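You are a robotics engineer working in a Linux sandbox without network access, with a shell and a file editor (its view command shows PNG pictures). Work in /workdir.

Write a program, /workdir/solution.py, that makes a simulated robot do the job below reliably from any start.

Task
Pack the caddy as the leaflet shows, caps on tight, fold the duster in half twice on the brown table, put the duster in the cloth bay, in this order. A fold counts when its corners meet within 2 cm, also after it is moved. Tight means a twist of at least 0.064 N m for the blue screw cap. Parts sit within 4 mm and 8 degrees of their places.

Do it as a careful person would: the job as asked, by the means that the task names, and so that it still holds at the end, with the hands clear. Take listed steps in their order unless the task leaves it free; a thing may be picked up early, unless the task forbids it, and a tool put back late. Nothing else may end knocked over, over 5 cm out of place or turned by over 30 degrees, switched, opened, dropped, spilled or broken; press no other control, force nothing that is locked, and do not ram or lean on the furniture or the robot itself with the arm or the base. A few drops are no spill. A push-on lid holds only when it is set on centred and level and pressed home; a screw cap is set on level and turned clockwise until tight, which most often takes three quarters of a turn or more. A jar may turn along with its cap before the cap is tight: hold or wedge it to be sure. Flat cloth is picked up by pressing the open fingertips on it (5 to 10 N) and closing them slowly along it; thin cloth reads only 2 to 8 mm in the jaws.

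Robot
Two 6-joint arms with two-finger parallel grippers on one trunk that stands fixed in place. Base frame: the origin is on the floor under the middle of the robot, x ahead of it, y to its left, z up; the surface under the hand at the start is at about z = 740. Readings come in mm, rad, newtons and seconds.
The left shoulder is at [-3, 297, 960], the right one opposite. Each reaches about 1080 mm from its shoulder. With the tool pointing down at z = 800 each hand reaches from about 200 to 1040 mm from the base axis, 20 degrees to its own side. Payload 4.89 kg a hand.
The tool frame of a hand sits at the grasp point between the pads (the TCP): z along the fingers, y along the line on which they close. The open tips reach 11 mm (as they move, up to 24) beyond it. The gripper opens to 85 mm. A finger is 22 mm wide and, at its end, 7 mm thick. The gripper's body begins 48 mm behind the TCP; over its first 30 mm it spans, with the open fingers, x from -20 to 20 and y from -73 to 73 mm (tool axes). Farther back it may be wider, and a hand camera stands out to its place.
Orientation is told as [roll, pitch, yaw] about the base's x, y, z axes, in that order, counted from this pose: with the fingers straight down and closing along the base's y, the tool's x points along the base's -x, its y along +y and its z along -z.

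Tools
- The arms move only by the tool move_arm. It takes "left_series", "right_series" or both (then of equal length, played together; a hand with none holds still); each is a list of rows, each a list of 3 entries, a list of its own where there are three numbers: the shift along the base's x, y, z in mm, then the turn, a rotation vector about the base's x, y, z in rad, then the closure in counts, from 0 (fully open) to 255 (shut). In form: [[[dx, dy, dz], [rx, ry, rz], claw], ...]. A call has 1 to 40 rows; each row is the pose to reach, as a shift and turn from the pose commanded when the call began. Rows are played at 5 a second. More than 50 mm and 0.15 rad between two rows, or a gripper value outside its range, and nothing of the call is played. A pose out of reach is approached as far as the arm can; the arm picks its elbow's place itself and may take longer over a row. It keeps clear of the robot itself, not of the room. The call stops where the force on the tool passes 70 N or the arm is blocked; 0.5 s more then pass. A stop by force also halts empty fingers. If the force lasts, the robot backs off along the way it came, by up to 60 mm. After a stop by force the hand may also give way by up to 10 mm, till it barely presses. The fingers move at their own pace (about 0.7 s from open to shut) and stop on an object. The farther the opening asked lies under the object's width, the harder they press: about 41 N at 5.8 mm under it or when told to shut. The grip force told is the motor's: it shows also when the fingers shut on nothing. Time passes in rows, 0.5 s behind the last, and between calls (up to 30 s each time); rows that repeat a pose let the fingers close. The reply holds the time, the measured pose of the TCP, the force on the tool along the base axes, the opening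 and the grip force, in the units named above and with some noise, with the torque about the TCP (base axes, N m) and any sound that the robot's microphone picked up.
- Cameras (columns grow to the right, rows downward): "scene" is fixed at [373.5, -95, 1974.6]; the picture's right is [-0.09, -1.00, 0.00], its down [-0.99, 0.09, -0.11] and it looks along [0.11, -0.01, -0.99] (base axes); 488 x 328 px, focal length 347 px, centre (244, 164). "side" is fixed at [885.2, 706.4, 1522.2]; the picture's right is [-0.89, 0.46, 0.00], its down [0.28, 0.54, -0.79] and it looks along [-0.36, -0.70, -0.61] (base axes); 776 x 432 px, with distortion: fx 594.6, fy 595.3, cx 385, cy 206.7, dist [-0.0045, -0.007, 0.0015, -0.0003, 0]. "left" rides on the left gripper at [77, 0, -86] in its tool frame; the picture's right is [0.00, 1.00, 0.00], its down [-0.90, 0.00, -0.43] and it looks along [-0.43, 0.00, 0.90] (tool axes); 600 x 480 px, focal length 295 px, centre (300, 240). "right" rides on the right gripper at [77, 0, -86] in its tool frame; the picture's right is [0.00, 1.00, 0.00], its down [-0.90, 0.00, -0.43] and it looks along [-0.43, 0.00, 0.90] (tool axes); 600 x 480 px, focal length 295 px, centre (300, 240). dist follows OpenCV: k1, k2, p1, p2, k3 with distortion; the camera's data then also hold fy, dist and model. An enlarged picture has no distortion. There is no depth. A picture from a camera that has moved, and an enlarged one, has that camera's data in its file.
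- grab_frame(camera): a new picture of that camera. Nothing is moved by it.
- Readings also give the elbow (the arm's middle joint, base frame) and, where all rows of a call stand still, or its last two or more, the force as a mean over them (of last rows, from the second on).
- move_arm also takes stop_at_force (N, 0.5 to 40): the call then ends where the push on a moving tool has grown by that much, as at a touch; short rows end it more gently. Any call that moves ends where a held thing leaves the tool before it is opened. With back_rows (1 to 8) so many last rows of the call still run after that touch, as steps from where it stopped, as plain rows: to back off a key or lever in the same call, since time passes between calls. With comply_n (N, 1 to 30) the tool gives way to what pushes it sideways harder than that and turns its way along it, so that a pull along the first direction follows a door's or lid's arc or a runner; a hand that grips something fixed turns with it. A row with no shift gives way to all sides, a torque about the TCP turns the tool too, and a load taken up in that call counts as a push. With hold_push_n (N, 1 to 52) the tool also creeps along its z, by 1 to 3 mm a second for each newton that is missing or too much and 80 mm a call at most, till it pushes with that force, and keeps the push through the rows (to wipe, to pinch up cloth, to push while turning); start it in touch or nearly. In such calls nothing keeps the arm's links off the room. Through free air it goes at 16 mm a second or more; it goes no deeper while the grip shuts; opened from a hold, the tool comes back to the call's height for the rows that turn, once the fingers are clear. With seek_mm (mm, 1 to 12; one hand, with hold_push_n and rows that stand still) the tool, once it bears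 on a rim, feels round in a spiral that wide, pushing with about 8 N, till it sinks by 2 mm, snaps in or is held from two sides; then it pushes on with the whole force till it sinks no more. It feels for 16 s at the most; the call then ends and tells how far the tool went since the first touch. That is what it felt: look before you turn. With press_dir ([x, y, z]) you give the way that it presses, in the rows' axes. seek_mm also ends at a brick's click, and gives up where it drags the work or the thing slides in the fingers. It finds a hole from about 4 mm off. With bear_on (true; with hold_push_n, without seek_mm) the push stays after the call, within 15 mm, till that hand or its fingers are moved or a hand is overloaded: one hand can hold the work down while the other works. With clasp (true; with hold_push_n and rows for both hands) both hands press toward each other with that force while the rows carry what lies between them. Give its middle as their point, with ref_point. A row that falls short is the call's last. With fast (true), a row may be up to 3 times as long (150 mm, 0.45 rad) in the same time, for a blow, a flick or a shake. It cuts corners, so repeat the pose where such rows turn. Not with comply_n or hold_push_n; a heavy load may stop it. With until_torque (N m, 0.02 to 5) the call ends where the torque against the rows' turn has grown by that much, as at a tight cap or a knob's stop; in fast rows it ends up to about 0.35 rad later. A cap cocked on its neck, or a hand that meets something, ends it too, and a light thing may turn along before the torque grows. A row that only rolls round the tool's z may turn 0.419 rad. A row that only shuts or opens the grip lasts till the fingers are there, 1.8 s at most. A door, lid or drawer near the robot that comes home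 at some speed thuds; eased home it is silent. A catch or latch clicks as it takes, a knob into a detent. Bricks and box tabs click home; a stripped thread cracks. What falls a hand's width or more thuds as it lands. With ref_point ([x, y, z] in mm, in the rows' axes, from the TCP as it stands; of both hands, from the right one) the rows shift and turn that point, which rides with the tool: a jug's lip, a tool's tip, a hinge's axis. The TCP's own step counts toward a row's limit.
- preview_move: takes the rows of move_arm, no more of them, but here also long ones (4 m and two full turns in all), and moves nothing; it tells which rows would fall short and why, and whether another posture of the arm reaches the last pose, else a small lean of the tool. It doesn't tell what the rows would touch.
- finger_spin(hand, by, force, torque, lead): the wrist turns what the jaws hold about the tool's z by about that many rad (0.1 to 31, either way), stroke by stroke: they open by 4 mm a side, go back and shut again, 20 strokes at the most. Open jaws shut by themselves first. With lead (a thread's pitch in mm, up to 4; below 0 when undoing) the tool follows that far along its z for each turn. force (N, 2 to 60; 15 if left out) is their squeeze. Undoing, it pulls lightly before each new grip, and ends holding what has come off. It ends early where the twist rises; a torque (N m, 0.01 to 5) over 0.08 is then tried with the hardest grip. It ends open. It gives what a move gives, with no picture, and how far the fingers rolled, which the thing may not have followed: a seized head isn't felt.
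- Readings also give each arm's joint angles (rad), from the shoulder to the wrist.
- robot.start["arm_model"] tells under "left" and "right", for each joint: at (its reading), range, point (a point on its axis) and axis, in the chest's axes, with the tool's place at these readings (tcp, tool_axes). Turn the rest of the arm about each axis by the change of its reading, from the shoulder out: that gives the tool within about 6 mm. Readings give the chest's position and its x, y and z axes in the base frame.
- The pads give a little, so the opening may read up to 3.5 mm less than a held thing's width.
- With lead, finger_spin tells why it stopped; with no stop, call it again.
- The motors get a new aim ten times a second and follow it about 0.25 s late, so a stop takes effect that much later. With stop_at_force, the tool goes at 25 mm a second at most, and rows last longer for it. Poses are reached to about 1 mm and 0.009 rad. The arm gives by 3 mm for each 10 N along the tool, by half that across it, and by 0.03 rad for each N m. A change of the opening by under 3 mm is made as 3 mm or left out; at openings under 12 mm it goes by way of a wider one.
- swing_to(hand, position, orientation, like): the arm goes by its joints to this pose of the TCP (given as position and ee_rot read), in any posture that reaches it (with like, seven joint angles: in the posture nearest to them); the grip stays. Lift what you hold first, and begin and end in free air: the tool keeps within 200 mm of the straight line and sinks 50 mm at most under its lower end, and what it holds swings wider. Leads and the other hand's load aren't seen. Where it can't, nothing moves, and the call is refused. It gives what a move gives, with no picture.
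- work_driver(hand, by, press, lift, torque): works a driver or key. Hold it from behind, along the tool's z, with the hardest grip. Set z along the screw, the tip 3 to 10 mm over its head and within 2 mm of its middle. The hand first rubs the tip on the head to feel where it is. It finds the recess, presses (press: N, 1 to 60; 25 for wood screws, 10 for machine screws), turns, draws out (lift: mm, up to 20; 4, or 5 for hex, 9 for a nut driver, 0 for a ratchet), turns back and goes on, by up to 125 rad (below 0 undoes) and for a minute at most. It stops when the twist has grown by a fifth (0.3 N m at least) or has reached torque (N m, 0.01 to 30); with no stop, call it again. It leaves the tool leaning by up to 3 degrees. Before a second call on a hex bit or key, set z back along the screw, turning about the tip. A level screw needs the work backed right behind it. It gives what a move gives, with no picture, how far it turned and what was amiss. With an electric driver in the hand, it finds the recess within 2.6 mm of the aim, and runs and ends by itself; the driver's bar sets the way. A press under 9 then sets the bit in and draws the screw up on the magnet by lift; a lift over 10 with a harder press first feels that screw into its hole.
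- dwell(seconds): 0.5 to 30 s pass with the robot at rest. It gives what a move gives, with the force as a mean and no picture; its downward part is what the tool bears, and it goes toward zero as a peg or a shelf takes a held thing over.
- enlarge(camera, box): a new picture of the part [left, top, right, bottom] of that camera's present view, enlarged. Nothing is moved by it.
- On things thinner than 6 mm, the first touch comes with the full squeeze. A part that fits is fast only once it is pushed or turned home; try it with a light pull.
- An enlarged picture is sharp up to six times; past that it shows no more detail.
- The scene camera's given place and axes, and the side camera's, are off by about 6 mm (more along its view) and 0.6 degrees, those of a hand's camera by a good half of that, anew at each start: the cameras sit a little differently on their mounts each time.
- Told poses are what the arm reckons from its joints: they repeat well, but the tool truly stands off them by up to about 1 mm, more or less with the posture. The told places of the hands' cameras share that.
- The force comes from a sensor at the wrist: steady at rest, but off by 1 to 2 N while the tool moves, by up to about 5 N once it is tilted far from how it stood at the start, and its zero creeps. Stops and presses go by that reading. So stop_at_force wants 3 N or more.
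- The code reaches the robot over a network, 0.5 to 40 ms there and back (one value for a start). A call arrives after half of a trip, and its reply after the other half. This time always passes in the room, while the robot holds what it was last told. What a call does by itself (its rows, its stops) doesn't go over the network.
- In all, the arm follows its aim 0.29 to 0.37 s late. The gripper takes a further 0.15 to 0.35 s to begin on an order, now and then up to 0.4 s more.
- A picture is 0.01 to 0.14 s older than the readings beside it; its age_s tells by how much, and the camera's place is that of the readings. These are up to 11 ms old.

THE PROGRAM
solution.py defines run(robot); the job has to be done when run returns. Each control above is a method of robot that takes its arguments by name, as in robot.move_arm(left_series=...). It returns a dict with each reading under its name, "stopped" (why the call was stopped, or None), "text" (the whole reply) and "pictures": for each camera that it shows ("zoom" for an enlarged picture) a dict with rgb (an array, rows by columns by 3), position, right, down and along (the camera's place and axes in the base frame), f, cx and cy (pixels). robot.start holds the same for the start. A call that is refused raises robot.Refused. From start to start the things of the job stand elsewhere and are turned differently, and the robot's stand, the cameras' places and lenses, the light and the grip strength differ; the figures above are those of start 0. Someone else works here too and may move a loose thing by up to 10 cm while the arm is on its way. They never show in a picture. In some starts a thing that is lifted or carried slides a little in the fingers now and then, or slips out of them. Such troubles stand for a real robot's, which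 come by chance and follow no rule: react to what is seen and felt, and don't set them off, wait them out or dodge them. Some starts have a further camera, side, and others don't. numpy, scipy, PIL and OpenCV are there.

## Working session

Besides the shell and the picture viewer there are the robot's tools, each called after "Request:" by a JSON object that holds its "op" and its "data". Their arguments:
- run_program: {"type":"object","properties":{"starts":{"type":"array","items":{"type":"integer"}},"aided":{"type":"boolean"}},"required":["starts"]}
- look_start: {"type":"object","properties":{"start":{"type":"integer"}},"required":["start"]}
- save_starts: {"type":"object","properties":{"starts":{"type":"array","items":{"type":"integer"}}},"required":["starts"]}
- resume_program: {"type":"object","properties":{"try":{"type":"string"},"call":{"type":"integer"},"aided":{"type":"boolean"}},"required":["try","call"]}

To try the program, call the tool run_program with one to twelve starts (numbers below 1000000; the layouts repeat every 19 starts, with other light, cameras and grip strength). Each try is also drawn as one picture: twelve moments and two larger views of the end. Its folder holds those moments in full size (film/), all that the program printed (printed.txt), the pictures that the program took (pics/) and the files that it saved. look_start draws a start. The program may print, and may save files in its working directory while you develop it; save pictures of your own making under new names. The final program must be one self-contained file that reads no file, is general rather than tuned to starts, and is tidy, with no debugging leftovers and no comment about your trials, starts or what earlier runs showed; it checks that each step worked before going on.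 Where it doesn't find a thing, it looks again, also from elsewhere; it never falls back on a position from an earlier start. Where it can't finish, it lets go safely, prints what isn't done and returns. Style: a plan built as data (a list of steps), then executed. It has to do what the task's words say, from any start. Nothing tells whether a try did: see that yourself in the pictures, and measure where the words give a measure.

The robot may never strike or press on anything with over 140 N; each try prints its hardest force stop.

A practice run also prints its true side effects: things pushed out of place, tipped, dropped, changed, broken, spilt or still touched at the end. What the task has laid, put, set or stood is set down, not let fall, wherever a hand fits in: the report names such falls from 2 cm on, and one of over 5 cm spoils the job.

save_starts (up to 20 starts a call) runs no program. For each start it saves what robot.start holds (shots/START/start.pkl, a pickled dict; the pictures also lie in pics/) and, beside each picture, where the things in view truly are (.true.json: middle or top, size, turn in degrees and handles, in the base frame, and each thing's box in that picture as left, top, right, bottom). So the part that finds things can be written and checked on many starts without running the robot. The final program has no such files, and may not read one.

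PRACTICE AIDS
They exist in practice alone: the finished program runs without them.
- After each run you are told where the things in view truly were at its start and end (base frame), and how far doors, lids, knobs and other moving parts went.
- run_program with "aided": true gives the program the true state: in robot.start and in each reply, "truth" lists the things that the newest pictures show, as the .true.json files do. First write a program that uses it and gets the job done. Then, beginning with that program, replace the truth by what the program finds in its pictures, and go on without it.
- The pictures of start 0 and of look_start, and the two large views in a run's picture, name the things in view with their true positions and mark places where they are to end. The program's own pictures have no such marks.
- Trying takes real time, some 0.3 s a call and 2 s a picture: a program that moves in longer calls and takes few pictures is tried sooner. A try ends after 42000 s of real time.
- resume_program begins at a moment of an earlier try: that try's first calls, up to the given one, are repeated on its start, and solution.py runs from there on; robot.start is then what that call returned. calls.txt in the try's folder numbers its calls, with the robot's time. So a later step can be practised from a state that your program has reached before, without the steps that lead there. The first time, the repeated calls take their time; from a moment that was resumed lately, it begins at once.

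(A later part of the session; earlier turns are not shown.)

```bash
cd /workdir; cat src/50_station.py
```

```text
# ------------------------------------------------------------------------- what is where, and room

WALL_GAP = 8.0          # between the table's right edge and the wall
LEAFLET_SLOPE = 0.35    # the leaflet stands behind the caddy and leans back by this much
LEAFLET_HEIGHT = 270.0
REST_HEIGHT = 19.0      # axis of a brush on the brush rest
REST_MIDDLE = 55.0      # from a brush's end to the middle between the rest's two cradles
SURE, LIKELY = 0.5, 0.3 # scores of a part that is found
ROOMY = 10.0            # clearance beyond this is worth nothing more
#                    point looked at (caddy frame), distance, yaw, lean
CALIBRATION_VIEWS = [((0, -60, 24), 290, 0, 0), ((0, -60, 24), 240, -150, 10), ((0, -100, 24), 230, -90, -25),
                     ((0, -60, 24), 220, 0, -20), ((0, -100, 24), 230, 90, 30), ((-60, 100, 24), 350, 0, 0)]
SURVEY_VIEWS = [((-150, -70, 0), 380, 0, 5), ((-150, 190, 0), 380, 0, 5), ((-150, -60, 0), 360, -90, -10),
                ((-40, -60, 0), 400, 0, 10), ((-100, 330, 0), 420, 0, 0), ((-200, 60, 0), 330, 60, 15)]
CADDY_VIEWS = [((0, -20, 24), 400, 0, 10), ((0, 40, 24), 400, 60, 15)]


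class Station:
    """Both hands, and what is known of the table and the things on it."""

    def __init__(self, robot):
        self.robot = robot
        self.left, self.right = Hand(robot, "left"), Hand(robot, "right")
        self.parts = make_parts()
        self.caddy = None
        self.table = None               # a frame on the table, where the caddy first stood
        self.wall = -CADDY.HALF_Y - 60  # the wall's y in that frame, until it is measured
        self.front, self.far_end = -CADDY.HALF_X - 230, 600.0  # the table's front and left edges, likewise
        self.back = CADDY.HALF_X + 4    # the leaflet's foot is at least this far back

    @property
    def table_z(self):
        return self.table.p[2]

    def things(self, but=()):
        return [(p.shape, p.pose) for name, p in self.parts.items() if p.pose is not None and name not in but]

    def screens(self, pose, *but):
        """The things that may hide something at a pose."""
        return [(s, p) for s, p in self.things(but) + [(CADDY, self.caddy)] if norm((p.p - pose.p)[:2]) < 260]

    def on_table(self, points, margin):
        u, v, _ = np.moveaxis(self.table.into(points), -1, 0)
        return (u > self.front + margin) & (v > self.wall + WALL_GAP + margin) & (v < self.far_end - margin)

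    def on_floor(self, points):
        """The places on the table or the caddy that lie under points."""
        return points * (1, 1, 0) + np.multiply.outer(self.table_z + CADDY.floor(self.caddy.into(points)), EZ)

    def room_distance(self, points):
        """Distance of points from the wall and from the space that the leaflet may take."""
        u, v, h = np.moveaxis(self.table.into(points), -1, 0)
        face = (self.back + LEAFLET_SLOPE * np.minimum(h, LEAFLET_HEIGHT) - u) * 0.94
        return np.minimum(v - self.wall, np.maximum(face, np.maximum(h - LEAFLET_HEIGHT, v - 350)))

    def distance(self, points, but=()):
        nearest = np.minimum(self.room_distance(points), CADDY.distance(self.caddy.into(points)))
        for shape, pose in self.things(but):
            nearest = np.minimum(nearest, shape.distance(pose.into(points)))
        return nearest

    def clearance(self, hand, poses, opening, but=(), load=None):
        """Free room round the hand, its arm and its load (points in the tool frame) at each pose."""
        p, R = np.array([x.p for x in poses]), np.array([x.R for x in poses])

        def placed(points):
            return p[:, None] + np.einsum("nij,kj->nki", R, points)

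        fingers = finger_points(opening) if load is None else np.vstack([finger_points(opening), load])
        balls = gripper_balls(opening)
        centres = placed(balls[:, :3])
        body = np.minimum(self.distance(centres, but), centres[..., 2] - self.table_z) - balls[:, 3]
        arm, _, easy = hand.posture(p, R)
        arm = np.minimum(self.distance(arm, but), arm[..., 2] - self.table_z - 80) - ARM_RADIUS
        tips = self.distance(placed(fingers), but) + 2
        return np.where(easy, np.minimum(np.minimum(tips.min(axis=1), body.min(axis=1)), arm.min(axis=1)), -99.0)

    def route(self, hand, start, goal, opening, load=None, least_rise=0.0):
        """Corners of a way from start to goal: up, across at the least height that is free, and down."""
        other, away = self.left if hand is self.right else self.right, self.table.R[:, 1]

        def room_at(poses):
            return np.minimum(self.clearance(hand, poses, opening, load=load), hand.gap_to(other, poses, opening) - 10)

        ends = min(room_at([start, goal]).min(), 14.0)
        low, high = sorted((start.p[2], goal.p[2]))
        levels = [(high + least_rise + rise, rise) for rise in (0, 25, 50, 80, 120, 160)]
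        levels += [(z, 400 + high - z) for z in np.arange(high - 50, max(low + least_rise, self.table_z + 170), -50)]
        best, best_room = None, -np.inf
        ways = itertools.product(levels, (0, 50, 110, 180), (False, True))
        for (z, _), aside, upright in sorted(ways, key=lambda way: way[0][1] + way[1] + 170 * way[2]):
            up, over = (x.raised(z - x.p[2]) for x in (start, goal))
            detour = [Pose(x.p + away * aside, swing(x.axis, -EZ) @ x.R if upright else x.R) for x in (up, over)]
            corners = [up, *detour, over, goal]
            across = [x for a, b in zip(corners[:3], corners[1:4]) for x in hand.path(a, b, 20.0)]
            from_end = np.min([[norm(x.p - e.p) + 150 * norm(rotvec(x.R @ e.R.T)) for x in across] for e in (up, over)], axis=0)
            room = (room_at(across) - np.minimum(14.0, ends - 1 + from_end / 10)).min()
            if room > best_room:
                best, best_room = corners, room
            if room >= 0:
                break
        if best_room < -9:
            raise Failed("no free way for the hand")
        return [b for a, b in zip([start] + best, best) if norm(a.p - b.p) + 100 * norm(a.R - b.R) > 0.5] or [goal]

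    def travel(self, goal, opening=None, hand=None, rest=2):
        """Take an empty hand to a pose."""
        hand = hand or self.right
        stopped = hand.go(*self.route(hand, hand.pose, goal, max(hand.opening, opening or 0)), opening=opening, rest=rest, step=45)
        if stopped:
            raise Failed(f"the {hand.name} hand did not get there: {stopped}")

    def viewpoint(self, target, distance, yaw, lean):
        """A pose of the right hand, clear of the room, whose camera has the target above the fingers."""
        R = self.table.R @ tool_axes(yaw, lean)
        eye = target - distance * R @ CAMERA_ON_HAND.R @ unit([0, -0.17, 1])
        pose = Pose(eye - R @ CAMERA_ON_HAND.p, R)
        pose = pose.raised(max(0.0, self.table_z + 175 - pose.p[2]))
        shifts = sorted(itertools.product((0, -40, -80, -130, 50), range(0, 150, 20), (0, 30, 60)), key=norm)
        poses = [pose.shifted(self.table.R @ s) for s in shifts]
        room = self.clearance(self.right, poses, 85.0)
        return poses[int(np.argmax(np.minimum(room, 15)))]

    def look_from(self, target, distance, yaw, lean):
        self.travel(self.viewpoint(self.table.out(target), distance, yaw, lean), opening=85)
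        return self.right.look()

    # ---- the caddy and the table

    def spot_caddy(self, pictures):
        """The caddy's rough pose from the first picture that shows all of it."""
        for picture in pictures:
            view = View(picture)
            count, labels, stats, _ = cv2.connectedComponentsWithStats(view.mask("teal").astype(np.uint8))
            for label in 1 + np.argsort(-stats[1:, cv2.CC_STAT_AREA])[:3]:
                mask = cv2.morphologyEx((labels == label).astype(np.uint8), cv2.MORPH_OPEN, np.ones((3, 3), np.uint8))
                pixels = np.argwhere(mask)[:, ::-1] + 0.5
                if len(pixels) < 200:
                    continue
                middle, size, angle = cv2.minAreaRect(view.on_level(pixels, TABLE_Z + 20)[:, :2].astype(np.float32))
                if abs(max(size) - 2 * CADDY.HALF_Y - 8) < 30 and abs(min(size) - 2 * CADDY.HALF_X - 8) < 35:
                    yaw = (angle + (90 if size[0] > size[1] else 0) + 90) % 180 - 90
                    return Pose(np.array([*middle, TABLE_Z]), turn(EZ * math.radians(yaw)))
        return None

    def park_left(self):
        hand = self.left
        high = max(hand.pose.p[2], TABLE_Z + 330)
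        hand.go(hand.pose.raised(high - hand.pose.p[2]), Pose(np.array([420.0, 520.0, high]), DOWN), opening=85, step=45)

    def find_caddy(self):
        pictures = self.robot.start["pictures"]
        self.caddy = self.spot_caddy([pictures[c] for c in ("scene", "right", "side", "left") if c in pictures])
        self.park_left()
        for x, y in ((400, -380), (520, -300), (420, -150)):
            if self.caddy is None:
                self.right.go(Pose(np.array([x, y, TABLE_Z + 380]), DOWN), rest=2)
                self.caddy = self.spot_caddy([self.robot.grab_frame(camera=c)["pictures"][c] for c in ("right", "scene")])
        if self.caddy is None:
            raise Failed("the caddy was not found")
        self.table = self.caddy

    def calibrate_camera(self):
        """Measure the caddy's pose and the right camera's true mount, from several sides and one touch."""
        hand, sightings, span = self.right, [], 28
        deck = [(x, y, CADDY.DECK_Z) for x in (-CADDY.HALF_X, CADDY.HALF_X) for y in (-CADDY.HALF_Y, CADDY.DIVIDE_Y)]
        for target, *where in CALIBRATION_VIEWS:
            self.travel(self.viewpoint(self.caddy.out(target), *where), opening=85, rest=4)
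            view = hand.look_at(self.caddy.out(deck), span)
            middle = self.caddy.out(np.mean(deck, axis=0))
            pose, _ = fit([view], CADDY, self.caddy, [slide(EX, span), slide(EY, span), tip(EZ, span / 7)], pivot=middle)
            pose, quality = fit([view], CADDY, pose, [slide(EX, 3), slide(EY, 3), slide(EZ, 6), tip(EZ, 0, 2),
                                                     tip(EX, 0, 1), tip(EY, 0, 1)], pivot=middle)
            if quality > 0.45:
                sightings.append((view, *edge_matches(view, CADDY, pose)))
                hand.mount, self.caddy, _ = calibrate(sightings, self.caddy)
                self.table, span = self.caddy, 14
        if len(sightings) < 3:
            raise Failed("the caddy could not be measured")
        spot = self.caddy @ Pose(CADDY.BARE_DECK + EZ * (finger_reach(0) + 7), DOWN)
        self.travel(spot.raised(40), opening=0, rest=0)
        hand.go(spot, step=20)
        touched = hand.creep(-14 * EZ, 1.0, 3.5)
        deck_z = hand.pose.p[2] - finger_reach(0) if touched else None
        hand.go(spot.raised(60))
        hand.mount, self.caddy, misfit = calibrate(sightings, self.caddy, deck_z)
        self.table = self.caddy
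        if misfit > 1.0:
            raise Failed("the views of the caddy disagree")

    def follow_caddy(self, pose):
        """Take a new pose of the caddy, and of what stands in it."""
        for part in self.parts.values():
            if part.packed:
                part.pose = pose @ self.caddy.inverse() @ part.pose
        self.caddy = pose

    def caddy_in_place(self, view, others):
        """Whether the caddy's floor shows in a picture where it should."""
        points = self.caddy.out(CADDY.TOP)
        seen = view.sees(points, others)
        return seen.sum() < 10 or view.shows("teal", points[seen]).mean() > 0.8

    def find_caddy_again(self):
        """Measure the caddy anew from above, after it has been moved."""
        for where in CADDY_VIEWS:
            self.travel(self.viewpoint(self.table.out(where[0]), *where[1:]))
            view, best = self.right.look(), (self.caddy, 0.0)
            shifts = np.array([(x, y, 0.0) for x in range(-130, 131, 6) for y in range(-130, 131, 6)])
            for angle in (0, -8, 8, -16, 16):
                start = Pose(self.caddy.p, turn(EZ * math.radians(angle)) @ self.caddy.R)
                cover = view.shows("teal", start.out(CADDY.TOP) + shifts[:, None]).mean(axis=1)
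                freedoms = [slide(EX, 14), slide(EY, 14), tip(EZ, 5)]
                best = max(best, fit([view], CADDY, start.shifted(shifts[np.argmax(cover)]), freedoms), key=second)
            if best[1] > 0.45:
                return self.follow_caddy(best[0])
        raise Failed("the caddy was not found")

    def table_edge(self, views, us, vs, axis):
        """Where the brown ends in a grid of places, along us (axis 0) or vs (axis 1)."""
        points = self.table.out(np.stack(np.broadcast_arrays(us[:, None], vs, 0.0), axis=-1))
        votes = sum((view.sees(points) & ~view.shows("yellow", points)) * (view.shows("brown", points) - 0.3) for view in views)
        return (us, vs)[axis][np.argmax(np.cumsum(votes.sum(axis=1 - axis)))]

    def measure_table(self, views):
        """Find the table's front edge and its right edge, behind which the wall stands."""
        self.front = self.table_edge(views, np.arange(-CADDY.HALF_X - 30, -420, -1.0), np.arange(-200.0, 300, 10), 0)
        across = np.arange(-CADDY.HALF_Y - 30, -380, -1.0)
        self.wall = self.table_edge(views, np.arange(self.front + 20, 100, 8), across, 1) - WALL_GAP

    # ---- the parts

    def postures(self, part, standing):
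        """The ways a part can rest: (axes, offset of its foot from the spot on the floor under its middle)."""
        if standing:
            return [(np.eye(3), np.zeros(3))]
        shape = part.shape
        heights = [shape.radius] if part.stands else [REST_HEIGHT, part.width / 2 + 1]
        return [(frame_along(heading(a)), EZ * h - heading(a) * shape.height / 2) for a in range(0, 360, 10) for h in heights]

    def refine(self, name, views, pose, span):
        """Fit a resting part near a pose. Gives the pose and a score from its edges and colours."""
        shape, others = self.parts[name].shape, self.screens(pose, name)
        freedoms = [slide(EX, span), slide(EY, span)] + ([] if pose.upward else [tip(EZ, min(span, 6))])
        pose, quality = fit(views, shape, pose, freedoms, others, pivot=pose.out(EZ * shape.height / 2))
        colour, shown = colour_match(views, shape, pose.p[None], pose.R, others)
        return pose, float(quality * colour[0] * min(1.0, shown[0] / 0.5))

    def search(self, name, views, standing):
        """Look for a part all over the table. Gives the likeliest pose, or None, and its score."""
        part = self.parts[name]
        shape, others = part.shape, self.things([name])
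        for view in views if "slate" in shape.colours else ():  # wall, floor and gripper are as dark as the part
            points = view.on_level(view.pixels(), self.table_z)
            view.mask("slate")[~(self.on_table(points, 5) & view.sees(points))] = False
        spots = np.stack(np.broadcast_arrays(np.arange(self.front + 8, CADDY.HALF_X + 10, 4)[:, None],
                                             np.arange(self.wall + 22, self.far_end, 4), 0.0), axis=-1).reshape(-1, 3)
        spots = self.on_floor(self.table.out(spots))
        postures = self.postures(part, standing)
        middles = spots + postures[0][1] + postures[0][0][:, 2] * shape.height / 2
        girth = 0.6 * float(shape.radius_at(shape.height / 2))
        likely = np.any([view.sees(middles) & view.shows(c, middles) for view in views for c in set(shape.skin[3])], axis=0)
        for other, pose in others:
            likely &= other.distance(pose.into(middles)) > girth
        spots = spots[likely]
        if not len(spots):
            return None, 0.0
        scores = np.array([colour_match(views, shape, spots + offset, R)[0] for R, offset in postures])
        core = np.linspace(girth, shape.height - girth, 7)[:, None] * EZ
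        for row, (R, offset) in zip(scores, postures):
            row *= CADDY.distance(self.caddy.into((spots + offset)[:, None] + core @ R.T)).min(axis=1) > girth - 0.5
        heights = np.array([offset[2] for _, offset in postures])
        best = None, 0.0
        for _ in range(12):
            i, j = np.unravel_index(np.argmax(scores), scores.shape)
            if scores[i, j] < max(0.4, best[1]):
                break
            scores[np.ix_(heights == heights[i], np.linalg.norm(spots - spots[j], axis=1) < 14)] = 0
            best = max(best, self.refine(name, views, Pose(spots[j] + postures[i][1], postures[i][0]), 7), key=second)
        return best

    def survey(self):
        """Find the caddy, the wall and all the parts."""
        self.find_caddy()
        self.calibrate_camera()
        views = [self.look_from(*where) for where in SURVEY_VIEWS[:3]]
        self.measure_table(views)
        for name, part in self.parts.items():
            pose, score = self.search(name, views, part.stands)
            part.pose = pose if score > SURE else None
        for name, part in self.parts.items():
            if part.pose is None:
                self.find_again(name)

    def find_again(self, name):
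        """Look for a part from one place after another, also for one that has fallen over."""
        part, views, best = self.parts[name], [], (None, 0.0)
        part.pose = None
        for where in SURVEY_VIEWS:
            views = views[-2:] + [self.look_from(*where)]
            if len(views) > 1:
                best = max(best, *(self.search(name, views, standing) for standing in {part.stands, False}), key=second)
            if best[1] > SURE:
                break
        if best[1] < LIKELY:
            raise Failed(f"the {name} was not found")
        part.pose = best[0]

    def gone(self, view):
        """The loose parts that should show in a picture where they were, and don't."""
        names = []
        for name, part in self.parts.items():
            if part.pose is not None and not part.packed:
                colour, shown = colour_match([view], part.shape, part.pose.p[None], part.pose.R, self.things([name]), spill=0)
                if shown[0] > 0.6 and colour[0] < 0.35:
                    names.append(name)
        return names
```

```bash
cd /workdir; cat tools/lg.sh tools/f4.sh tools/f6.py tools/f5.py; ls runs | tail -30; ls runs/059_start59; cat dev/full.py dev/r1.py dev/hooks.py dev/tr.py dev/resume.py
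```

```text
#!/bin/bash
# lg.sh run [from] [to]
sed 's/ ax \[0\. 0\. 1\.\]//g; s/, .press_dir.: \[0, 0, -1\]//; s/stopped in row [0-9]* (right hand): //; s/  */ /g' /workdir/runs/$1/log.txt | awk -v a=${2:-0} -v b=${3:-9999} '{n=substr($1,2)+0; if(n>=a&&n<=b)print}' | cut -c1-${W:-210}
#!/bin/bash
cd /workdir; for r in runs/$1_*; do echo "== $r $(grep -h '] layout' $r/log.txt | cut -d' ' -f4-) misfit $(grep -h 'misfit' $r/log.txt | awk '{print $4}' | sort -n | tail -1) $(grep -h 'pinched\|hooked' $r/log.txt | cut -d' ' -f3- | head -4| tr '\n' ' ')"; grep -h "CRASH\|out of reach" $r/log.txt | cut -c1-200; sed -n '/=== fold the duster in half$/,$p' $r/log.txt | grep -h '## \|\] P ' | sed 's/.*## //; s/.*\] P //; s/, /,/g; s/  */ /g; s/ open .*//; s/^seen //' | awk '{k=$0; sub(/^[0-9x]* /,"",k); if(k!=p)print; p=k}' | grep -v "3d 4[56]" | head -${2:-12}; done
import sys,glob,re,numpy as np
num=lambda s:[float(x) for x in re.findall(r'-?\d+\.?\d*',s)]
rows=[]
for pre in sys.argv[1:]:
  for r in sorted(glob.glob(f'/workdir/runs/{pre}_*')):
    try: L=open(r+'/log.txt').read().split('\n')
    except Exception: continue
    I=[i for i,l in enumerate(L) if '] P down' in l]
    if not I: continue
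    i=I[0]; b=[l for l in L[:i] if '## seen' in l][-1]; a=[l for l in L[i:] if '## seen' in l][0]
    hk=[l for l in L[:i] if '] hook ' in l][-1]; tilt=round(np.degrees(np.arccos(-num(hk.split(' z ')[1])[2])))
    hw=[num(l.split('hooked')[1]) for l in L[:i] if 'hooked' in l][-1]
    def cs(l): v=np.array(num(l.split(' c1 ')[1])[:12]).reshape(4,3); return v[0],v[1:]
    (b1,br),(d1,dr),(a1,ar)=cs(b),cs(L[i]),cs(a); R=np.array(num(L[i].split(' R ')[1])[:3])
    f=lambda v:','.join('%3d'%x for x in v)
    rows.append((tilt,r.split('/')[-1].replace('start','')+' t%d w%.0f,%.0f'%(tilt,*hw)+' c3-c0 '+f((br[1]-br[2])[:2])+' |drag '+f((d1-b1)[:2])+' |R '+f(R[:2])+' |c3-R '+f(dr[1]-R)+' c0-R '+f(dr[2]-R)+' |flop '+f((ar[1]-dr[1])[:2])+' '+f((ar[2]-dr[2])[:2])+' |end '+' '.join(f(x[:2]) for x in ar)))
for t,s in sorted(rows): print(s)
import sys,glob,re,numpy as np
for pre in sys.argv[1:]:
  for r in sorted(glob.glob(f'/workdir/runs/{pre}_*')):
    try: L=open(r+'/log.txt').read().split('\n'); src=open(r+'/solution.py').read()
    except Exception: continue
    m=re.search(r'FIRST_FOLD_SHORT = (\([^)]*\))',src); lay=[l.split('layout')[1] for l in L if '] layout' in l]
    seen=[l for l in L if '## seen' in l]; out=[]; st=0
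    def rel(l): return np.array(eval(l.split('rel ')[1].split(' top')[0]))
    f1=[l for l in seen if 300<float(l.split('3d ')[1].split()[0])<345]
    f2=[l for l in seen if float(l.split('3d ')[1].split()[0])<100]
    s=r.split('/')[-1]+(lay[0] if lay else '')+' '+(m.group(1) if m else '')
    if f1: a=rel(f1[0]); s+=' | R %3d,%3d L %3d,%3d'%(a[0][0],a[0][1],*(a[1]-a[2])[:2])
    for l in ([f2[0],f2[-1]] if f2 else []):
        a=rel(l); s+=' | '+' '.join('%3d,%3d'%tuple(x[:2]) for x in a)+' =%s'%l.split('3d ')[1].split()[0]
    print(s)
052_start31
053_start22
054_start22
055_start22
056_start22
057_start21
057_start22
057_start26
057_start27
057_start29
057_start31
057_start35
057_start39
057_start41
057_start43
057_start44
057_start55
058_start26
059_start40
059_start45
059_start46
059_start48
059_start54
059_start57
059_start58
059_start59
059_start60
059_start62
059_start64
059_start79
calls.txt
duster_024.pkl
duster_038.pkl
duster_052.pkl
duster_066.pkl
duster_080.pkl
duster_094.pkl
duster_111.pkl
duster_135.pkl
duster_210.pkl
duster_239.pkl
duster_309.pkl
duster_336.pkl
duster_348.pkl
duster_372.pkl
duster_381.pkl
duster_396.pkl
duster_398.pkl
film
film.png
fit_003_c.jpg
fit_006_c.jpg
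fit_008_c.jpg
fit_010_c.jpg
fit_012_c.jpg
fit_014_c.jpg
fit_027_77.jpg
fit_033_77.jpg
fit_033_c.jpg
fit_038_77.jpg
fit_041_48.jpg
fit_047_48.jpg
fit_047_c.jpg
fit_052_48.jpg
fit_055_112.jpg
fit_066_112.jpg
fit_069_106.jpg
fit_075_106.jpg
fit_075_c.jpg
fit_080_106.jpg
fit_083_89.jpg
fit_089_89.jpg
fit_089_c.jpg
fit_094_89.jpg
fit_097_16.jpg
fit_103_16.jpg
fit_103_77.jpg
fit_103_c.jpg
fit_111_16.jpg
fit_114_31.jpg
fit_120_106.jpg
fit_120_31.jpg
fit_120_c.jpg
fit_135_31.jpg
fit_138_21.jpg
fit_144_21.jpg
fit_144_89.jpg
fit_144_c.jpg
fit_210_21.jpg
fit_214_140.jpg
fit_220_140.jpg
fit_227_140.jpg
fit_239_140.jpg
fit_242_140.jpg
fit_248_140.jpg
fit_255_140.jpg
fit_266_140.jpg
fit_268_140.jpg
fit_270_140.jpg
log.txt
pics
printed.txt
solution.py
start.pkl
state.pkl
state_024.pkl
state_038.pkl
state_052.pkl
state_066.pkl
state_080.pkl
state_094.pkl
state_111.pkl
state_135.pkl
state_210.pkl
state_239.pkl
state_309.pkl
state_336.pkl
state_348.pkl
state_372.pkl
state_381.pkl
state_396.pkl
state_398.pkl
views.pkl
import json,glob,traceback
def corners(): return np.array(TRUE['duster']['own_corners'])
def layout():
    for s in range(19):
        for f in glob.glob(f'/workdir/shots/{s}/pics/*.true.json'):
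            d=json.load(open(f))
            for t in (d if isinstance(d,list) else d.get('things',d)):
                if t['name']=='duster' and 'duster' in TRUE and np.abs(np.array(t['own_corners'])-corners()).max()<2.5: return s
def show(st,tag):
    if 'duster' not in TRUE: return log('##',tag)
    c=corners(); d=c[:,None]-c; D=TRUE['duster']
    log('##',tag,'3d %.0f'%np.linalg.norm(d,axis=-1).max(),'c1',st.table.into(c[1]).round().astype(int).tolist(),'rel',(c[[2,3,0]]-c[1]).round().astype(int).tolist(),'top',int(D['top_z']),'open',D['lies_open'],'w',st.right.opening)
wrap_after(Folder,'find_duster',lambda s,r,*a: show(s,'seen %dx%d'%(norm(r.ahead),norm(r.leftward))))
wrap_after(Folder,'hook_poses',lambda s,r,*a: log('hook',a[1],'z',r[0][:,2],'x',r[0][:,0],r[1],s.table.into(r[2][2])))
wrap_after(Folder,'hook',lambda s,r,*a: log('hooked',s.left.opening,s.right.opening))
wrap_after(Folder,'pinch',lambda s,r,*a: log('pinched',s.left.opening,s.right.opening))
wrap_after(Folder,'tow',lambda s,r,*a: pk('towed'))
wrap_after(Folder,'measure_table_end',lambda s,r,*a: log('far_end',s.far_end,'front',s.front,'lane',s.lane))
wrap_after(Sheet,'misfit',lambda s,r,*a: log('misfit',float(r)))
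ST=[None]
def pk(tag):
    st=ST[0]
    if 'duster' not in TRUE: return log('P',tag,'w',st.left.opening,st.right.opening)
    st.right.look(); c=st.table.into(corners()); f=lambda p:'(%d,%d,%d)'%tuple(np.round(p))
    log('P',tag,'c1',f(c[1]),'rel',*[f(c[i]-c[1]) for i in(2,3,0)],'3d %.0f'%np.linalg.norm(c[:,None]-c,axis=-1).max(),'R',f(st.table.into(fingertips(st.right))-c[1]),'w',st.left.opening,st.right.opening,'Fy %.1f'%st.right.force[1],'x',st.left.pose.R[0,0],st.right.pose.R[0,0])
_m=move_upper_fingers
def move_upper_fingers(hands,tips,tools,openings):
    if len(openings[0])==5: pk('down')
    return _m(hands,tips,tools,openings)
def quick(st):
    st.find_caddy(); st.calibrate_camera(); st.wall=-257; st.front=-315
    for n,p in st.parts.items():
        t=TRUE.get(TN[n])
        if t and p.stands: p.pose=Pose(np.r_[t['centre'][:2],740.])
def save2(st):
    save(st,'state_%03d'%NCALL[0]); pickle.dump(dict(duster_at=st.duster_at),open('duster_%03d.pkl'%NCALL[0],'wb'))
def variant(s):
    V=eval(open('/workdir/dev/variant').read()).get(s,{}); log('layout',s,V)
    for k,v in V.items():
        globals()[k]=v
def steps(st,plan):
    ST[0]=st
    for what,m,a in plan:
        for k in range(ATTEMPTS):
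            try:
                log('=====',what); getattr(st,m)(*a); save2(st); break
            except (Failed,ValueError,st.robot.Refused) as e:
                log('FAILED',e,'' if isinstance(e,Failed) else traceback.format_exc()); print('FAILED',what,e)
                try: st.recover()
                except (Failed,ValueError,st.robot.Refused) as e: log('RECOVER FAILED',e)
        else:
            log('GAVE UP',what)
            if 'duster' in what or m=='survey': return
        if m=='survey': report(st)
    if 'duster' in TRUE: log('## end',st.bay.into(TRUE['duster']['centre']))
def run(robot):
    st=Folder(Spy(robot)); variant(layout())
    try: steps(st,PLAN)
    except Exception as e: log('CRASH',traceback.format_exc()); print('CRASH',repr(e)[:200])
    finally: done(st)
def run(robot):
    R,T=open('/workdir/dev/where').read().split()[:2]; lo,hi=map(int,open('/workdir/dev/where').read().split()[2:])
    st=restore(robot,R,T,Folder)
    f=f'/workdir/runs/{R}/{T.replace("state","duster")}.pkl'
    if os.path.exists(f): st.duster_at=pickle.load(open(f,'rb'))['duster_at']
    try: steps(st,PLAN[lo:hi])
    except Exception as e: log('CRASH',traceback.format_exc()); print('CRASH',repr(e)[:200])
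    finally: done(st)

# ======================= development hooks (not part of the final program)
import pickle, time, functools, os
np.set_printoptions(precision=2,suppress=True,linewidth=170)
TN={'dropper bottle':'dropper bottle','spray can':'red spray can','dust blower':'dust blower','polish jar':'polish jar','swab tube':'swab tube','blue cap':'blue screw cap','red cap':'red snap cap','green cap':'green push cap','blue brush':'soft dusting brush','black brush':'stiff flux brush'}
LOG=open('log.txt','w'); TRUE={}; NCALL=[0]; NOW=[0.0]; T0=time.time(); DUMP=[]
def log(*a):
    print('[%d %.0fs]'%(NCALL[0],NOW[0]),*[('%.2f'%x if isinstance(x,(float,np.floating)) else x) for x in a],file=LOG,flush=True)
class Spy:
    def __init__(s,r):
        pickle.dump(r.start,open('start.pkl','wb')); s.r=r; s.start=r.start; s.Refused=r.Refused; s.note(r.start)
    def note(s,r):
        for t in r.get('truth') or []: TRUE[t['name']]=t
        NOW[0]=r.get('time_s',NOW[0])
    def __getattr__(s,n):
        def call(**k):
            r=getattr(s.r,n)(**k); NCALL[0]+=1; s.note(r)
            opts={a:b for a,b in k.items() if 'series' not in a and a not in('camera','box')}
            extra=[l for l in r['text'].split('\n') if l and not l.startswith(('left_','right_','chest','time_s','right joints','left joints','taken','stopped','head pan')) and 'times; it has' not in l]
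            if opts or r['stopped'] or extra:
                h='left' if 'left_series' in k and 'right_series' not in k else 'right'
                log('   ',n,opts,'->',(r['stopped'] or '').replace('the force on the tool changed by as much as was asked; the commanded pose now','TOUCH')[:110],extra or '',*([np.array(r[h+'_position']),'F',np.array(r[h+'_force']),'Tz',r[h+'_wrist_torque'][2],'w',r[h+'_opening']] if h+'_position' in r else []))
            return r
        return call
def brief(x):
    if isinstance(x,Pose): return 'P(%s ax %s)'%(x.p,x.axis)
    if isinstance(x,(float,np.floating)): return '%.2f'%x
    if isinstance(x,(tuple,list)): return '('+', '.join(brief(y) for y in x[:6])+')'
    if isinstance(x,View): return 'view'
    if isinstance(x,(Hand,Station,Lathe,Caddy,Part)): return getattr(x,'name','.')
    return str(x)[:90]
def trace(cls,*names):
    for n in names:
        def wrap(f,n=n):
            @functools.wraps(f)
            def g(*a,**k):
                t=time.process_time()
                try: r=f(*a,**k)
                except Exception as e: log(n,[x for x in a if isinstance(x,str)],'RAISED',repr(e)); raise
                nm=[x for x in a if isinstance(x,str)]; tr=TRUE.get(TN.get(nm[0])) if nm else None
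                log(n,*nm,'->',brief(r),('true %s t%s'%(tr['centre'],tr['tilt']) if tr else ''),'(%.1fs)'%(time.process_time()-t) if time.process_time()-t>1 else '')
                return r
            return g
        if cls is None: globals()[n]=wrap(globals()[n])
        else: setattr(cls,n,wrap(getattr(cls,n)))
def vdict(v):
    return dict(rgb=cv2.imencode('.png',v.rgb)[1],position=v.told.p,right=v.told.R[:,0],down=v.told.R[:,1],along=v.told.R[:,2],f=v.focal[0],cx=v.centre[0],cy=v.centre[1],cam=(v.camera.p,v.camera.R),hand=v.hand and (v.hand.p,v.hand.R),w=v.opening,call=getattr(v,'call',0),corners=TRUE.get('duster',{}).get('own_corners'))
VIEWS={}
_vi=View.__init__
def _init(s,*a,**k):
    _vi(s,*a,**k); s.call=NCALL[0]; VIEWS[s.call]=vdict(s)
View.__init__=_init
_fit=fit
def fit(views,shape,pose,freedoms,others=(),pivot=None):
    r=_fit(views,shape,pose,freedoms,others,pivot)
    if len(views)==1 and views[0].focal[0]>296:
        v=views[0]; im=(255*(v.rgb/255.)**.75).astype(np.uint8)
        for u in v.project(visible_contour(v,shape,r[0],others)[0]): cv2.circle(im,(int(u[0]),int(u[1])),1,(0,255,255),-1)
        cv2.putText(im,'q%.2f'%r[1],(5,470),0,.6,(255,255,0),2); cv2.imwrite('fit_%03d_%s.jpg'%(v.call,'c' if shape is CADDY else '%d'%getattr(shape,'shape',shape).height),im[...,::-1])
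    return r
def save(st,tag='state'):
    pickle.dump(dict(caddy=st.caddy and (st.caddy.p,st.caddy.R),table=st.table and (st.table.p,st.table.R),wall=st.wall,front=st.front,far_end=st.far_end,mount=st.right.mount,parts={n:(p.pose and (p.pose.p,p.pose.R),p.packed) for n,p in st.parts.items()}),open(tag+'.pkl','wb'))
def done(st):
    save(st); pickle.dump(VIEWS,open('views.pkl','wb')); log('END real %.0fs'%(time.time()-T0))
def report(st):
    log('caddy',st.caddy.p,'yaw',math.degrees(rotvec(st.caddy.R)[2]),'wall',st.wall,'mount',st.right.mount,'true bay',TRUE.get('cloth bay',{}).get('top'))
    for n,p in st.parts.items():
        t=TRUE.get(TN[n]); c=None if p.pose is None else p.pose.out(EZ*p.shape.height/2)
        log('  ',n,c,'err',None if c is None or not t else c-t['centre'])
trace(Station,'find_again','find_caddy_again'); trace(Packer,'confirm','press_on','tighten','recover','stop_over')
def wrap_after(cls,n,f):
    o=getattr(cls,n)
    def g(s,*a,**k):
        r=o(s,*a,**k); f(s,r,*a); return r
    setattr(cls,n,g)
def tru(s,n,po):
    t=TRUE.get(TN[n]); return '%s t%s'%(po.out(EZ*s.parts[n].shape.height/2)-t['centre'],t['tilt']) if t else None
wrap_after(Packer,'look_again_at_hold',lambda s,r,*a: log('   hold',s.held,brief(s.right.pose@s.hold),'err',tru(s,s.held,s.right.pose@s.hold)))
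wrap_after(Station,'follow_caddy',lambda s,r,*a: log('   caddy',s.caddy.p))
wrap_after(Packer,'note_hold',lambda s,r,*a: log('   held',s.held,'w',s.right.opening,'tool',brief(s.right.pose),'hold',brief(s.hold),'err',tru(s,s.held,s.right.pose@s.hold)))
wrap_after(Packer,'lower_onto',lambda s,r,*a: log('   lowered: above',s.above(a[0])))
wrap_after(Station,'gone',lambda s,r,*a: r and log('   GONE',r))
wrap_after(Station,'caddy_in_place',lambda s,r,*a: r or log('   CADDY NOT IN PLACE'))
wrap_after(Station,'refine',lambda s,r,*a: len(a[1])==1 and log('   refine',a[0],'score',r[1],'err',tru(s,a[0],r[0])))
_ho=hollowness
def hollowness(*a):
    r=_ho(*a); log('   hollowness',r); return r
def restore(robot,run,tag,cls=None):
    s=int(run.split('start')[1]); spy=Spy(robot); first=pickle.load(open(f'/workdir/shots/{s%19}/start.pkl','rb')) if s<19 else pickle.load(open(f'/workdir/runs/{run}/start.pkl','rb'))
    if 'right_position' not in robot.start: now=robot.dwell(seconds=0.5)
    else: now=robot.start
    spy.start={**first,**{k:v for k,v in now.items() if k!='pictures'}}
    st=(cls or Packer)(spy); d=pickle.load(open(f'/workdir/runs/{run}/{tag}.pkl','rb'))
    st.caddy=Pose(*d['caddy']); st.table=Pose(*d.get('table',d['caddy'])); st.wall=d['wall']; st.right.mount=d['mount']; st.front=d.get('front',-316); st.far_end=d.get('far_end',622)
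    for n,(po,pk) in d['parts'].items(): st.parts[n].pose=po and Pose(*po); st.parts[n].packed=pk
    return st
```

```bash
cd /workdir; W=230 tools/lg.sh 059_start59 239 312 | grep -v "grab_frame\|enlarge" | head -90
```

```text
[239 491s] confirm black brush -> True true [679.0, -452.0, 816.0] t0 
[239 491s] ===== stand the blue brush in the left socket
[242 498s] refine blue brush score 0.90 err [ 1.73 -0.1 -0.4 ] t90
[244 501s] move_arm {'stop_at_force': 5} -> [ 338.8 -436. 779.7] F [0.9 0.8 2.1] Tz 0.07 w 33.60
[246 504s] held blue brush w 13.90 tool P([ 337.8 -435.9 779.7] ax [-0.03 0.25 -0.97]) hold P([53.35 0. 35.91] ax [-0.97 0. -0.26]) err [ 0.46 -1.13 -0.4 ] t90
[248 510s] held blue brush w 13.90 tool P([ 623.1 -267.4 793.5] ax [ 0.18 0.19 -0.97]) hold P([52.94 0.77 37.44] ax [-0.97 -0. -0.25]) err [ 0.24 -0.46 -2.26] t90
[248 510s] hold blue brush P([ 666.33 -224.56 771.11] ax [-0.7 -0.71 -0.01]) err [ 0.24 -0.46 -2.26] t90
[250 513s] move_arm {'stop_at_force': 3} -> TOUCH lies on the row's line, as far along as the tool got [ 622.7 -267.5 774.8] F [1.4 0.4 1.4] Tz 0.05 w 13.70
[252 516s] stop_over blue brush -> True true [617.0, -274.0, 755.0] t89 
[255 520s] refine blue brush score 0.49 err [ 0.47 -1.05 -2.4 ] t89
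[257 523s] move_arm {'stop_at_force': 5} -> [ 604.6 -287.5 771.6] F [ 1. -0.3 1.8] Tz 0.17 w 33.60
[259 526s] held blue brush w 13.90 tool P([ 604.8 -287.7 773.2] ax [ 0.5 0.5 -0.7]) hold P([47.31 0. 76.9 ] ax [-0.7 0. -0.71]) err [ 0.47 -0.05 -2.4 ] t89
[261 534s] held blue brush w 13.90 tool P([ 671.4 -387.7 895.3] ax [ 0.24 -0.66 -0.71]) hold P([47.61 0.5 77.55] ax [-0.7 0. -0.71]) err [ 0.98 -1.96 -1.21] t2
[261 534s] hold blue brush P([ 679.32 -407.31 806.79] ax [-0. 0. 1.]) err [ 0.98 -1.96 -1.21] t2
[261 534s] caddy [ 609.67 -358.91 739.6 ]
[263 542s] move_arm {'stop_at_force': 4} -> TOUCH lies on the row's line, as far along as the tool got [ 673.1 -388.8 833.9] F [ 1.4 -1.2 0.8] Tz -0.10 w 13.90
[263 542s] lowered: above -0.31
[270 557s] confirm blue brush -> False true [721.0, -448.0, 769.0] t106 
[270 557s] FAILED the blue brush does not sit right 
[276 567s] recover -> None 
[276 567s] ===== stand the blue brush in the left socket
[288 602s] find_again blue brush -> None true [721.0, -448.0, 769.0] t106 (10.7s)
[288 602s] stop_over blue brush -> False true [721.0, -448.0, 769.0] t106 (2.6s)
[288 602s] FAILED the hand cannot get at the blue brush 
[294 616s] recover -> None 
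[294 616s] ===== stand the blue brush in the left socket
[294 616s] stop_over blue brush -> False true [721.0, -448.0, 769.0] t106 (2.7s)
[294 616s] FAILED the hand cannot get at the blue brush 
[300 625s] recover -> None 
[300 625s] ===== stand the blue brush in the left socket
[300 625s] stop_over blue brush -> False true [721.0, -448.0, 769.0] t106 (2.7s)
[300 625s] FAILED the hand cannot get at the blue brush 
[306 634s] recover -> None 
[306 634s] GAVE UP stand the blue brush in the left socket
[306 634s] ===== find the duster and the table's end
[309 639s] ## seen 322x324 3d 462 c1 [-215, 251, 1] rel [[321, 37, 0], [277, 358, 0], [-44, 321, 1]] top 743 open 1.00 w 84.50
[309 639s] far_end 628.00 front -315.00 lane 360.14
[309 639s] ===== fold the duster in half
[311 641s] ## seen 323x323 3d 462 c1 [-215, 251, 1] rel [[321, 37, 0], [277, 358, 0], [-44, 321, 1]] top 743 open 1.00 w 84.50
```

```bash
cd /workdir; W=230 tools/lg.sh 059_start58 24 140 | grep -v "grab_frame\|enlarge" | head -70
```

```text
[24 65s] caddy [ 659.67 -360.76 739.95] yaw -0.05 wall -257.00 mount [ 1.14 -2.63 -6.6 -0.57 -0.28 2.71] true bay [659.0, -283.0, 746.0]
[24 65s] spray can [ 499.81 -285.89 792.95] err [ 0.81 -0.89 -0.05]
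[24 65s] dust blower [ 504.99 -374.28 795.95] err [ 0.99 -0.28 -0.05]
[24 65s] swab tube [ 515.12 -548.31 778.45] err [ 0.12 -0.31 0.45]
[24 65s] polish jar [ 504.03 -467.64 763.95] err [ 1.03 -0.64 -0.05]
[24 65s] dropper bottle [ 516.4 -219.82 784.7 ] err [ 1.4 0.18 -0.3 ]
[24 65s] red cap [ 404.31 -265.47 755.45] err [ 1.31 -0.47 0.45]
[24 65s] green cap [ 402.93 -334.16 747.95] err [ 0.93 -0.16 -0.05]
[24 65s] blue brush [ 380.94 -454.16 758.95] err [ 0.94 -0.16 -0.05]
[24 65s] black brush [ 417.14 -450.9 758.95] err [ 1.14 0.1 -0.05]
[24 65s] blue cap [ 461.79 -177.74 750.45] err [ 0.79 -0.74 0.45]
[24 65s] ===== make room for the hand
[24 65s] ===== stand the swab tube in its pocket
[27 86s] refine swab tube score 0.80 err [ 0.07 -0.67 0.45] t0
[29 90s] move_arm {'stop_at_force': 5} -> [ 510.8 -543.9 800.5] F [-1.2 -0.3 1.1] Tz 0.04 w 52.00
[31 93s] held swab tube w 31.70 tool P([ 510.1 -542.8 800. ] ax [ 0.32 -0.37 -0.87]) hold P([22.49 0. 56.21] ax [-0.49 0. -0.87]) err [ 0.13 -1.62 -0.55] t0
[32 95s] move_arm {} -> the held thing left the tool; the commanded pose is now the measured one [ 617.7 -518.6 845.1] F [-1.7 -0.4 0.3] Tz 0.08 w 23.60
[32 95s] FAILED the swab tube slipped out of the jaws 
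[36 104s] recover -> None 
[36 104s] ===== stand the swab tube in its pocket
[40 110s] find_again swab tube -> None true [510.0, -520.0, 756.0] t90 (1.2s)
[40 110s] stop_over swab tube -> False true [510.0, -520.0, 756.0] t90 (5.9s)
[40 110s] FAILED the hand cannot get at the swab tube 
[46 126s] recover -> None 
[46 126s] ===== stand the swab tube in its pocket
[46 126s] stop_over swab tube -> False true [510.0, -520.0, 756.0] t90 (6.1s)
[46 126s] FAILED the hand cannot get at the swab tube 
[52 138s] recover -> None 
[52 138s] ===== stand the swab tube in its pocket
[52 138s] stop_over swab tube -> False true [510.0, -520.0, 756.0] t90 (5.9s)
[52 138s] FAILED the hand cannot get at the swab tube 
[58 150s] recover -> None 
[58 150s] GAVE UP stand the swab tube in its pocket
[58 150s] ===== stand the polish jar in its pocket
[61 157s] refine polish jar score 0.92 err [ 0.46 -0.69 -0.05] t0
[63 160s] move_arm {'stop_at_force': 5} -> [ 501.1 -464.6 788.6] F [-1.3 -0.4 0.5] Tz 0.06 w 70.00
[65 164s] held polish jar w 50.40 tool P([ 500.9 -464.5 787.6] ax [ 0.22 -0.26 -0.94]) hold P([12.13 0. 46.27] ax [-0.34 0. -0.94]) err [ 0.56 -1.61 -0.05] t0
[67 167s] held polish jar w 50.40 tool P([ 656.4 -497.3 828.2] ax [ 0.22 -0.26 -0.94]) hold P([12.31 0.55 46.56] ax [-0.34 -0. -0.94]) err [ 0.47 -1.08 0.22] t0
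[67 167s] hold polish jar P([ 659.48 -500.08 780.22] ax [-0. 0. 1.]) err [ 0.47 -1.08 0.22] t0
[67 167s] caddy [ 659.94 -361.07 739.95]
[69 173s] move_arm {'stop_at_force': 4} -> TOUCH lies on the row's line, as far along as the tool got [ 656.6 -498.8 793.9] F [-0.9 -0.6 1. ] Tz 0.04 w 50.40
[69 173s] lowered: above -0.02
[72 176s] confirm polish jar -> True true [659.0, -500.0, 770.0] t0 
[72 176s] ===== stand the dust blower in its pocket
[75 181s] refine dust blower score 0.83 err [ 0.68 -0.43 -0.05] t0
[77 186s] move_arm {'stop_at_force': 5} -> [ 502.5 -371.5 796.2] F [-0.5 -0.1 0. ] Tz 0.01 w 74.30
[79 189s] held dust blower w 47.20 tool P([ 502.4 -371.3 797.2] ax [ 0.22 -0.26 -0.94]) hold P([16.17 0. 55.06] ax [-0.35 0. -0.94]) err [ 0.87 -1.27 -0.05] t0
[81 193s] held dust blower w 46.80 tool P([ 656.5 -426.9 836.9] ax [ 0.26 -0.22 -0.94]) hold P([16.21 0.28 55.32] ax [-0.34 -0. -0.94]) err [-0.36 -1.14 -0.65] t1
[81 193s] hold dust blower P([ 659.16 -429.01 779.35] ax [ 0.01 -0. 1. ]) err [-0.36 -1.14 -0.65] t1
[81 193s] caddy [ 659.59 -360.78 739.95]
[83 199s] move_arm {'stop_at_force': 4} -> TOUCH lies on the row's line, as far along as the tool got [ 656.8 -426.4 803.4] F [-0.3 -0.4 0.2] Tz 0.02 w 46.80
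[83 199s] lowered: above -0.05
[86 203s] confirm dust blower -> True true [660.0, -428.0, 802.0] t0 
[86 203s] ===== stand the spray can in its pocket
[89 208s] refine spray can score 0.73 err [ 0.6 -0.9 -0.05] t0
[91 212s] move_arm {'stop_at_force': 5} -> [ 497.7 -281.8 815.7] F [-1. -0.1 0.9] Tz 0.03 w 64.80
[93 216s] held spray can w 44.50 tool P([ 497.6 -281.7 815.7] ax [ 0.17 -0.3 -0.94]) hold P([21.98 0. 72.64] ax [-0.35 0. -0.94]) err [ 0.93 -0.72 -0.05] t0
[95 220s] held spray can w 44.50 tool P([ 589.1 -496.8 856.1] ax [ 0.17 -0.3 -0.94]) hold P([22.26 0.35 72.67] ax [-0.35 0. -0.94]) err [ 0.7 -0.6 -0.78] t0
[95 220s] hold spray can P([ 591.6 -500.42 780.22] ax [ 0. -0. 1.]) err [ 0.7 -0.6 -0.78] t0
[95 220s] caddy [ 659.77 -361.23 739.95]
[97 226s] move_arm {'stop_at_force': 4} -> TOUCH lies on the row's line, as far along as the tool got [ 588.9 -497.8 821.4] F [-0.9 -0.6 0.3] Tz 0.04 w 44.50
[97 226s] lowered: above -0.43
[100 230s] confirm spray can -> True true [591.0, -501.0, 799.0] t0 
[100 230s] ===== stand the dropper bottle in its pocket
[103 235s] refine dropper bottle score 0.63 err [ 1.32 0.22 -0.3 ] t0
[105 240s] move_arm {'stop_at_force': 5} -> [ 516.5 -220. 799.9] F [-0.2 0.3 0.1] Tz 0.02 w 57.60
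[107 243s] held dropper bottle w 36.70 tool P([ 515.9 -219. 800.1] ax [ 0. -0. -1.]) hold P([-0.7 0. 60.15] ax [-0. 0. -1.]) err [ 0.53 -0.53 -0.3 ] t1
[109 247s] held dropper bottle w 36.70 tool P([ 591.2 -429.1 839.3] ax [ 0. 0. -1.]) hold P([-1.32 0.18 60.59] ax [ 0.01 -0. -1. ]) err [ 0.04 -0.47 -0.54] t0
[109 247s] hold dropper bottle P([ 592.61 -429.66 778.72] ax [-0.01 0. 1. ]) err [ 0.04 -0.47 -0.54] t0
[109 247s] caddy [ 659.69 -360.98 739.95]
```

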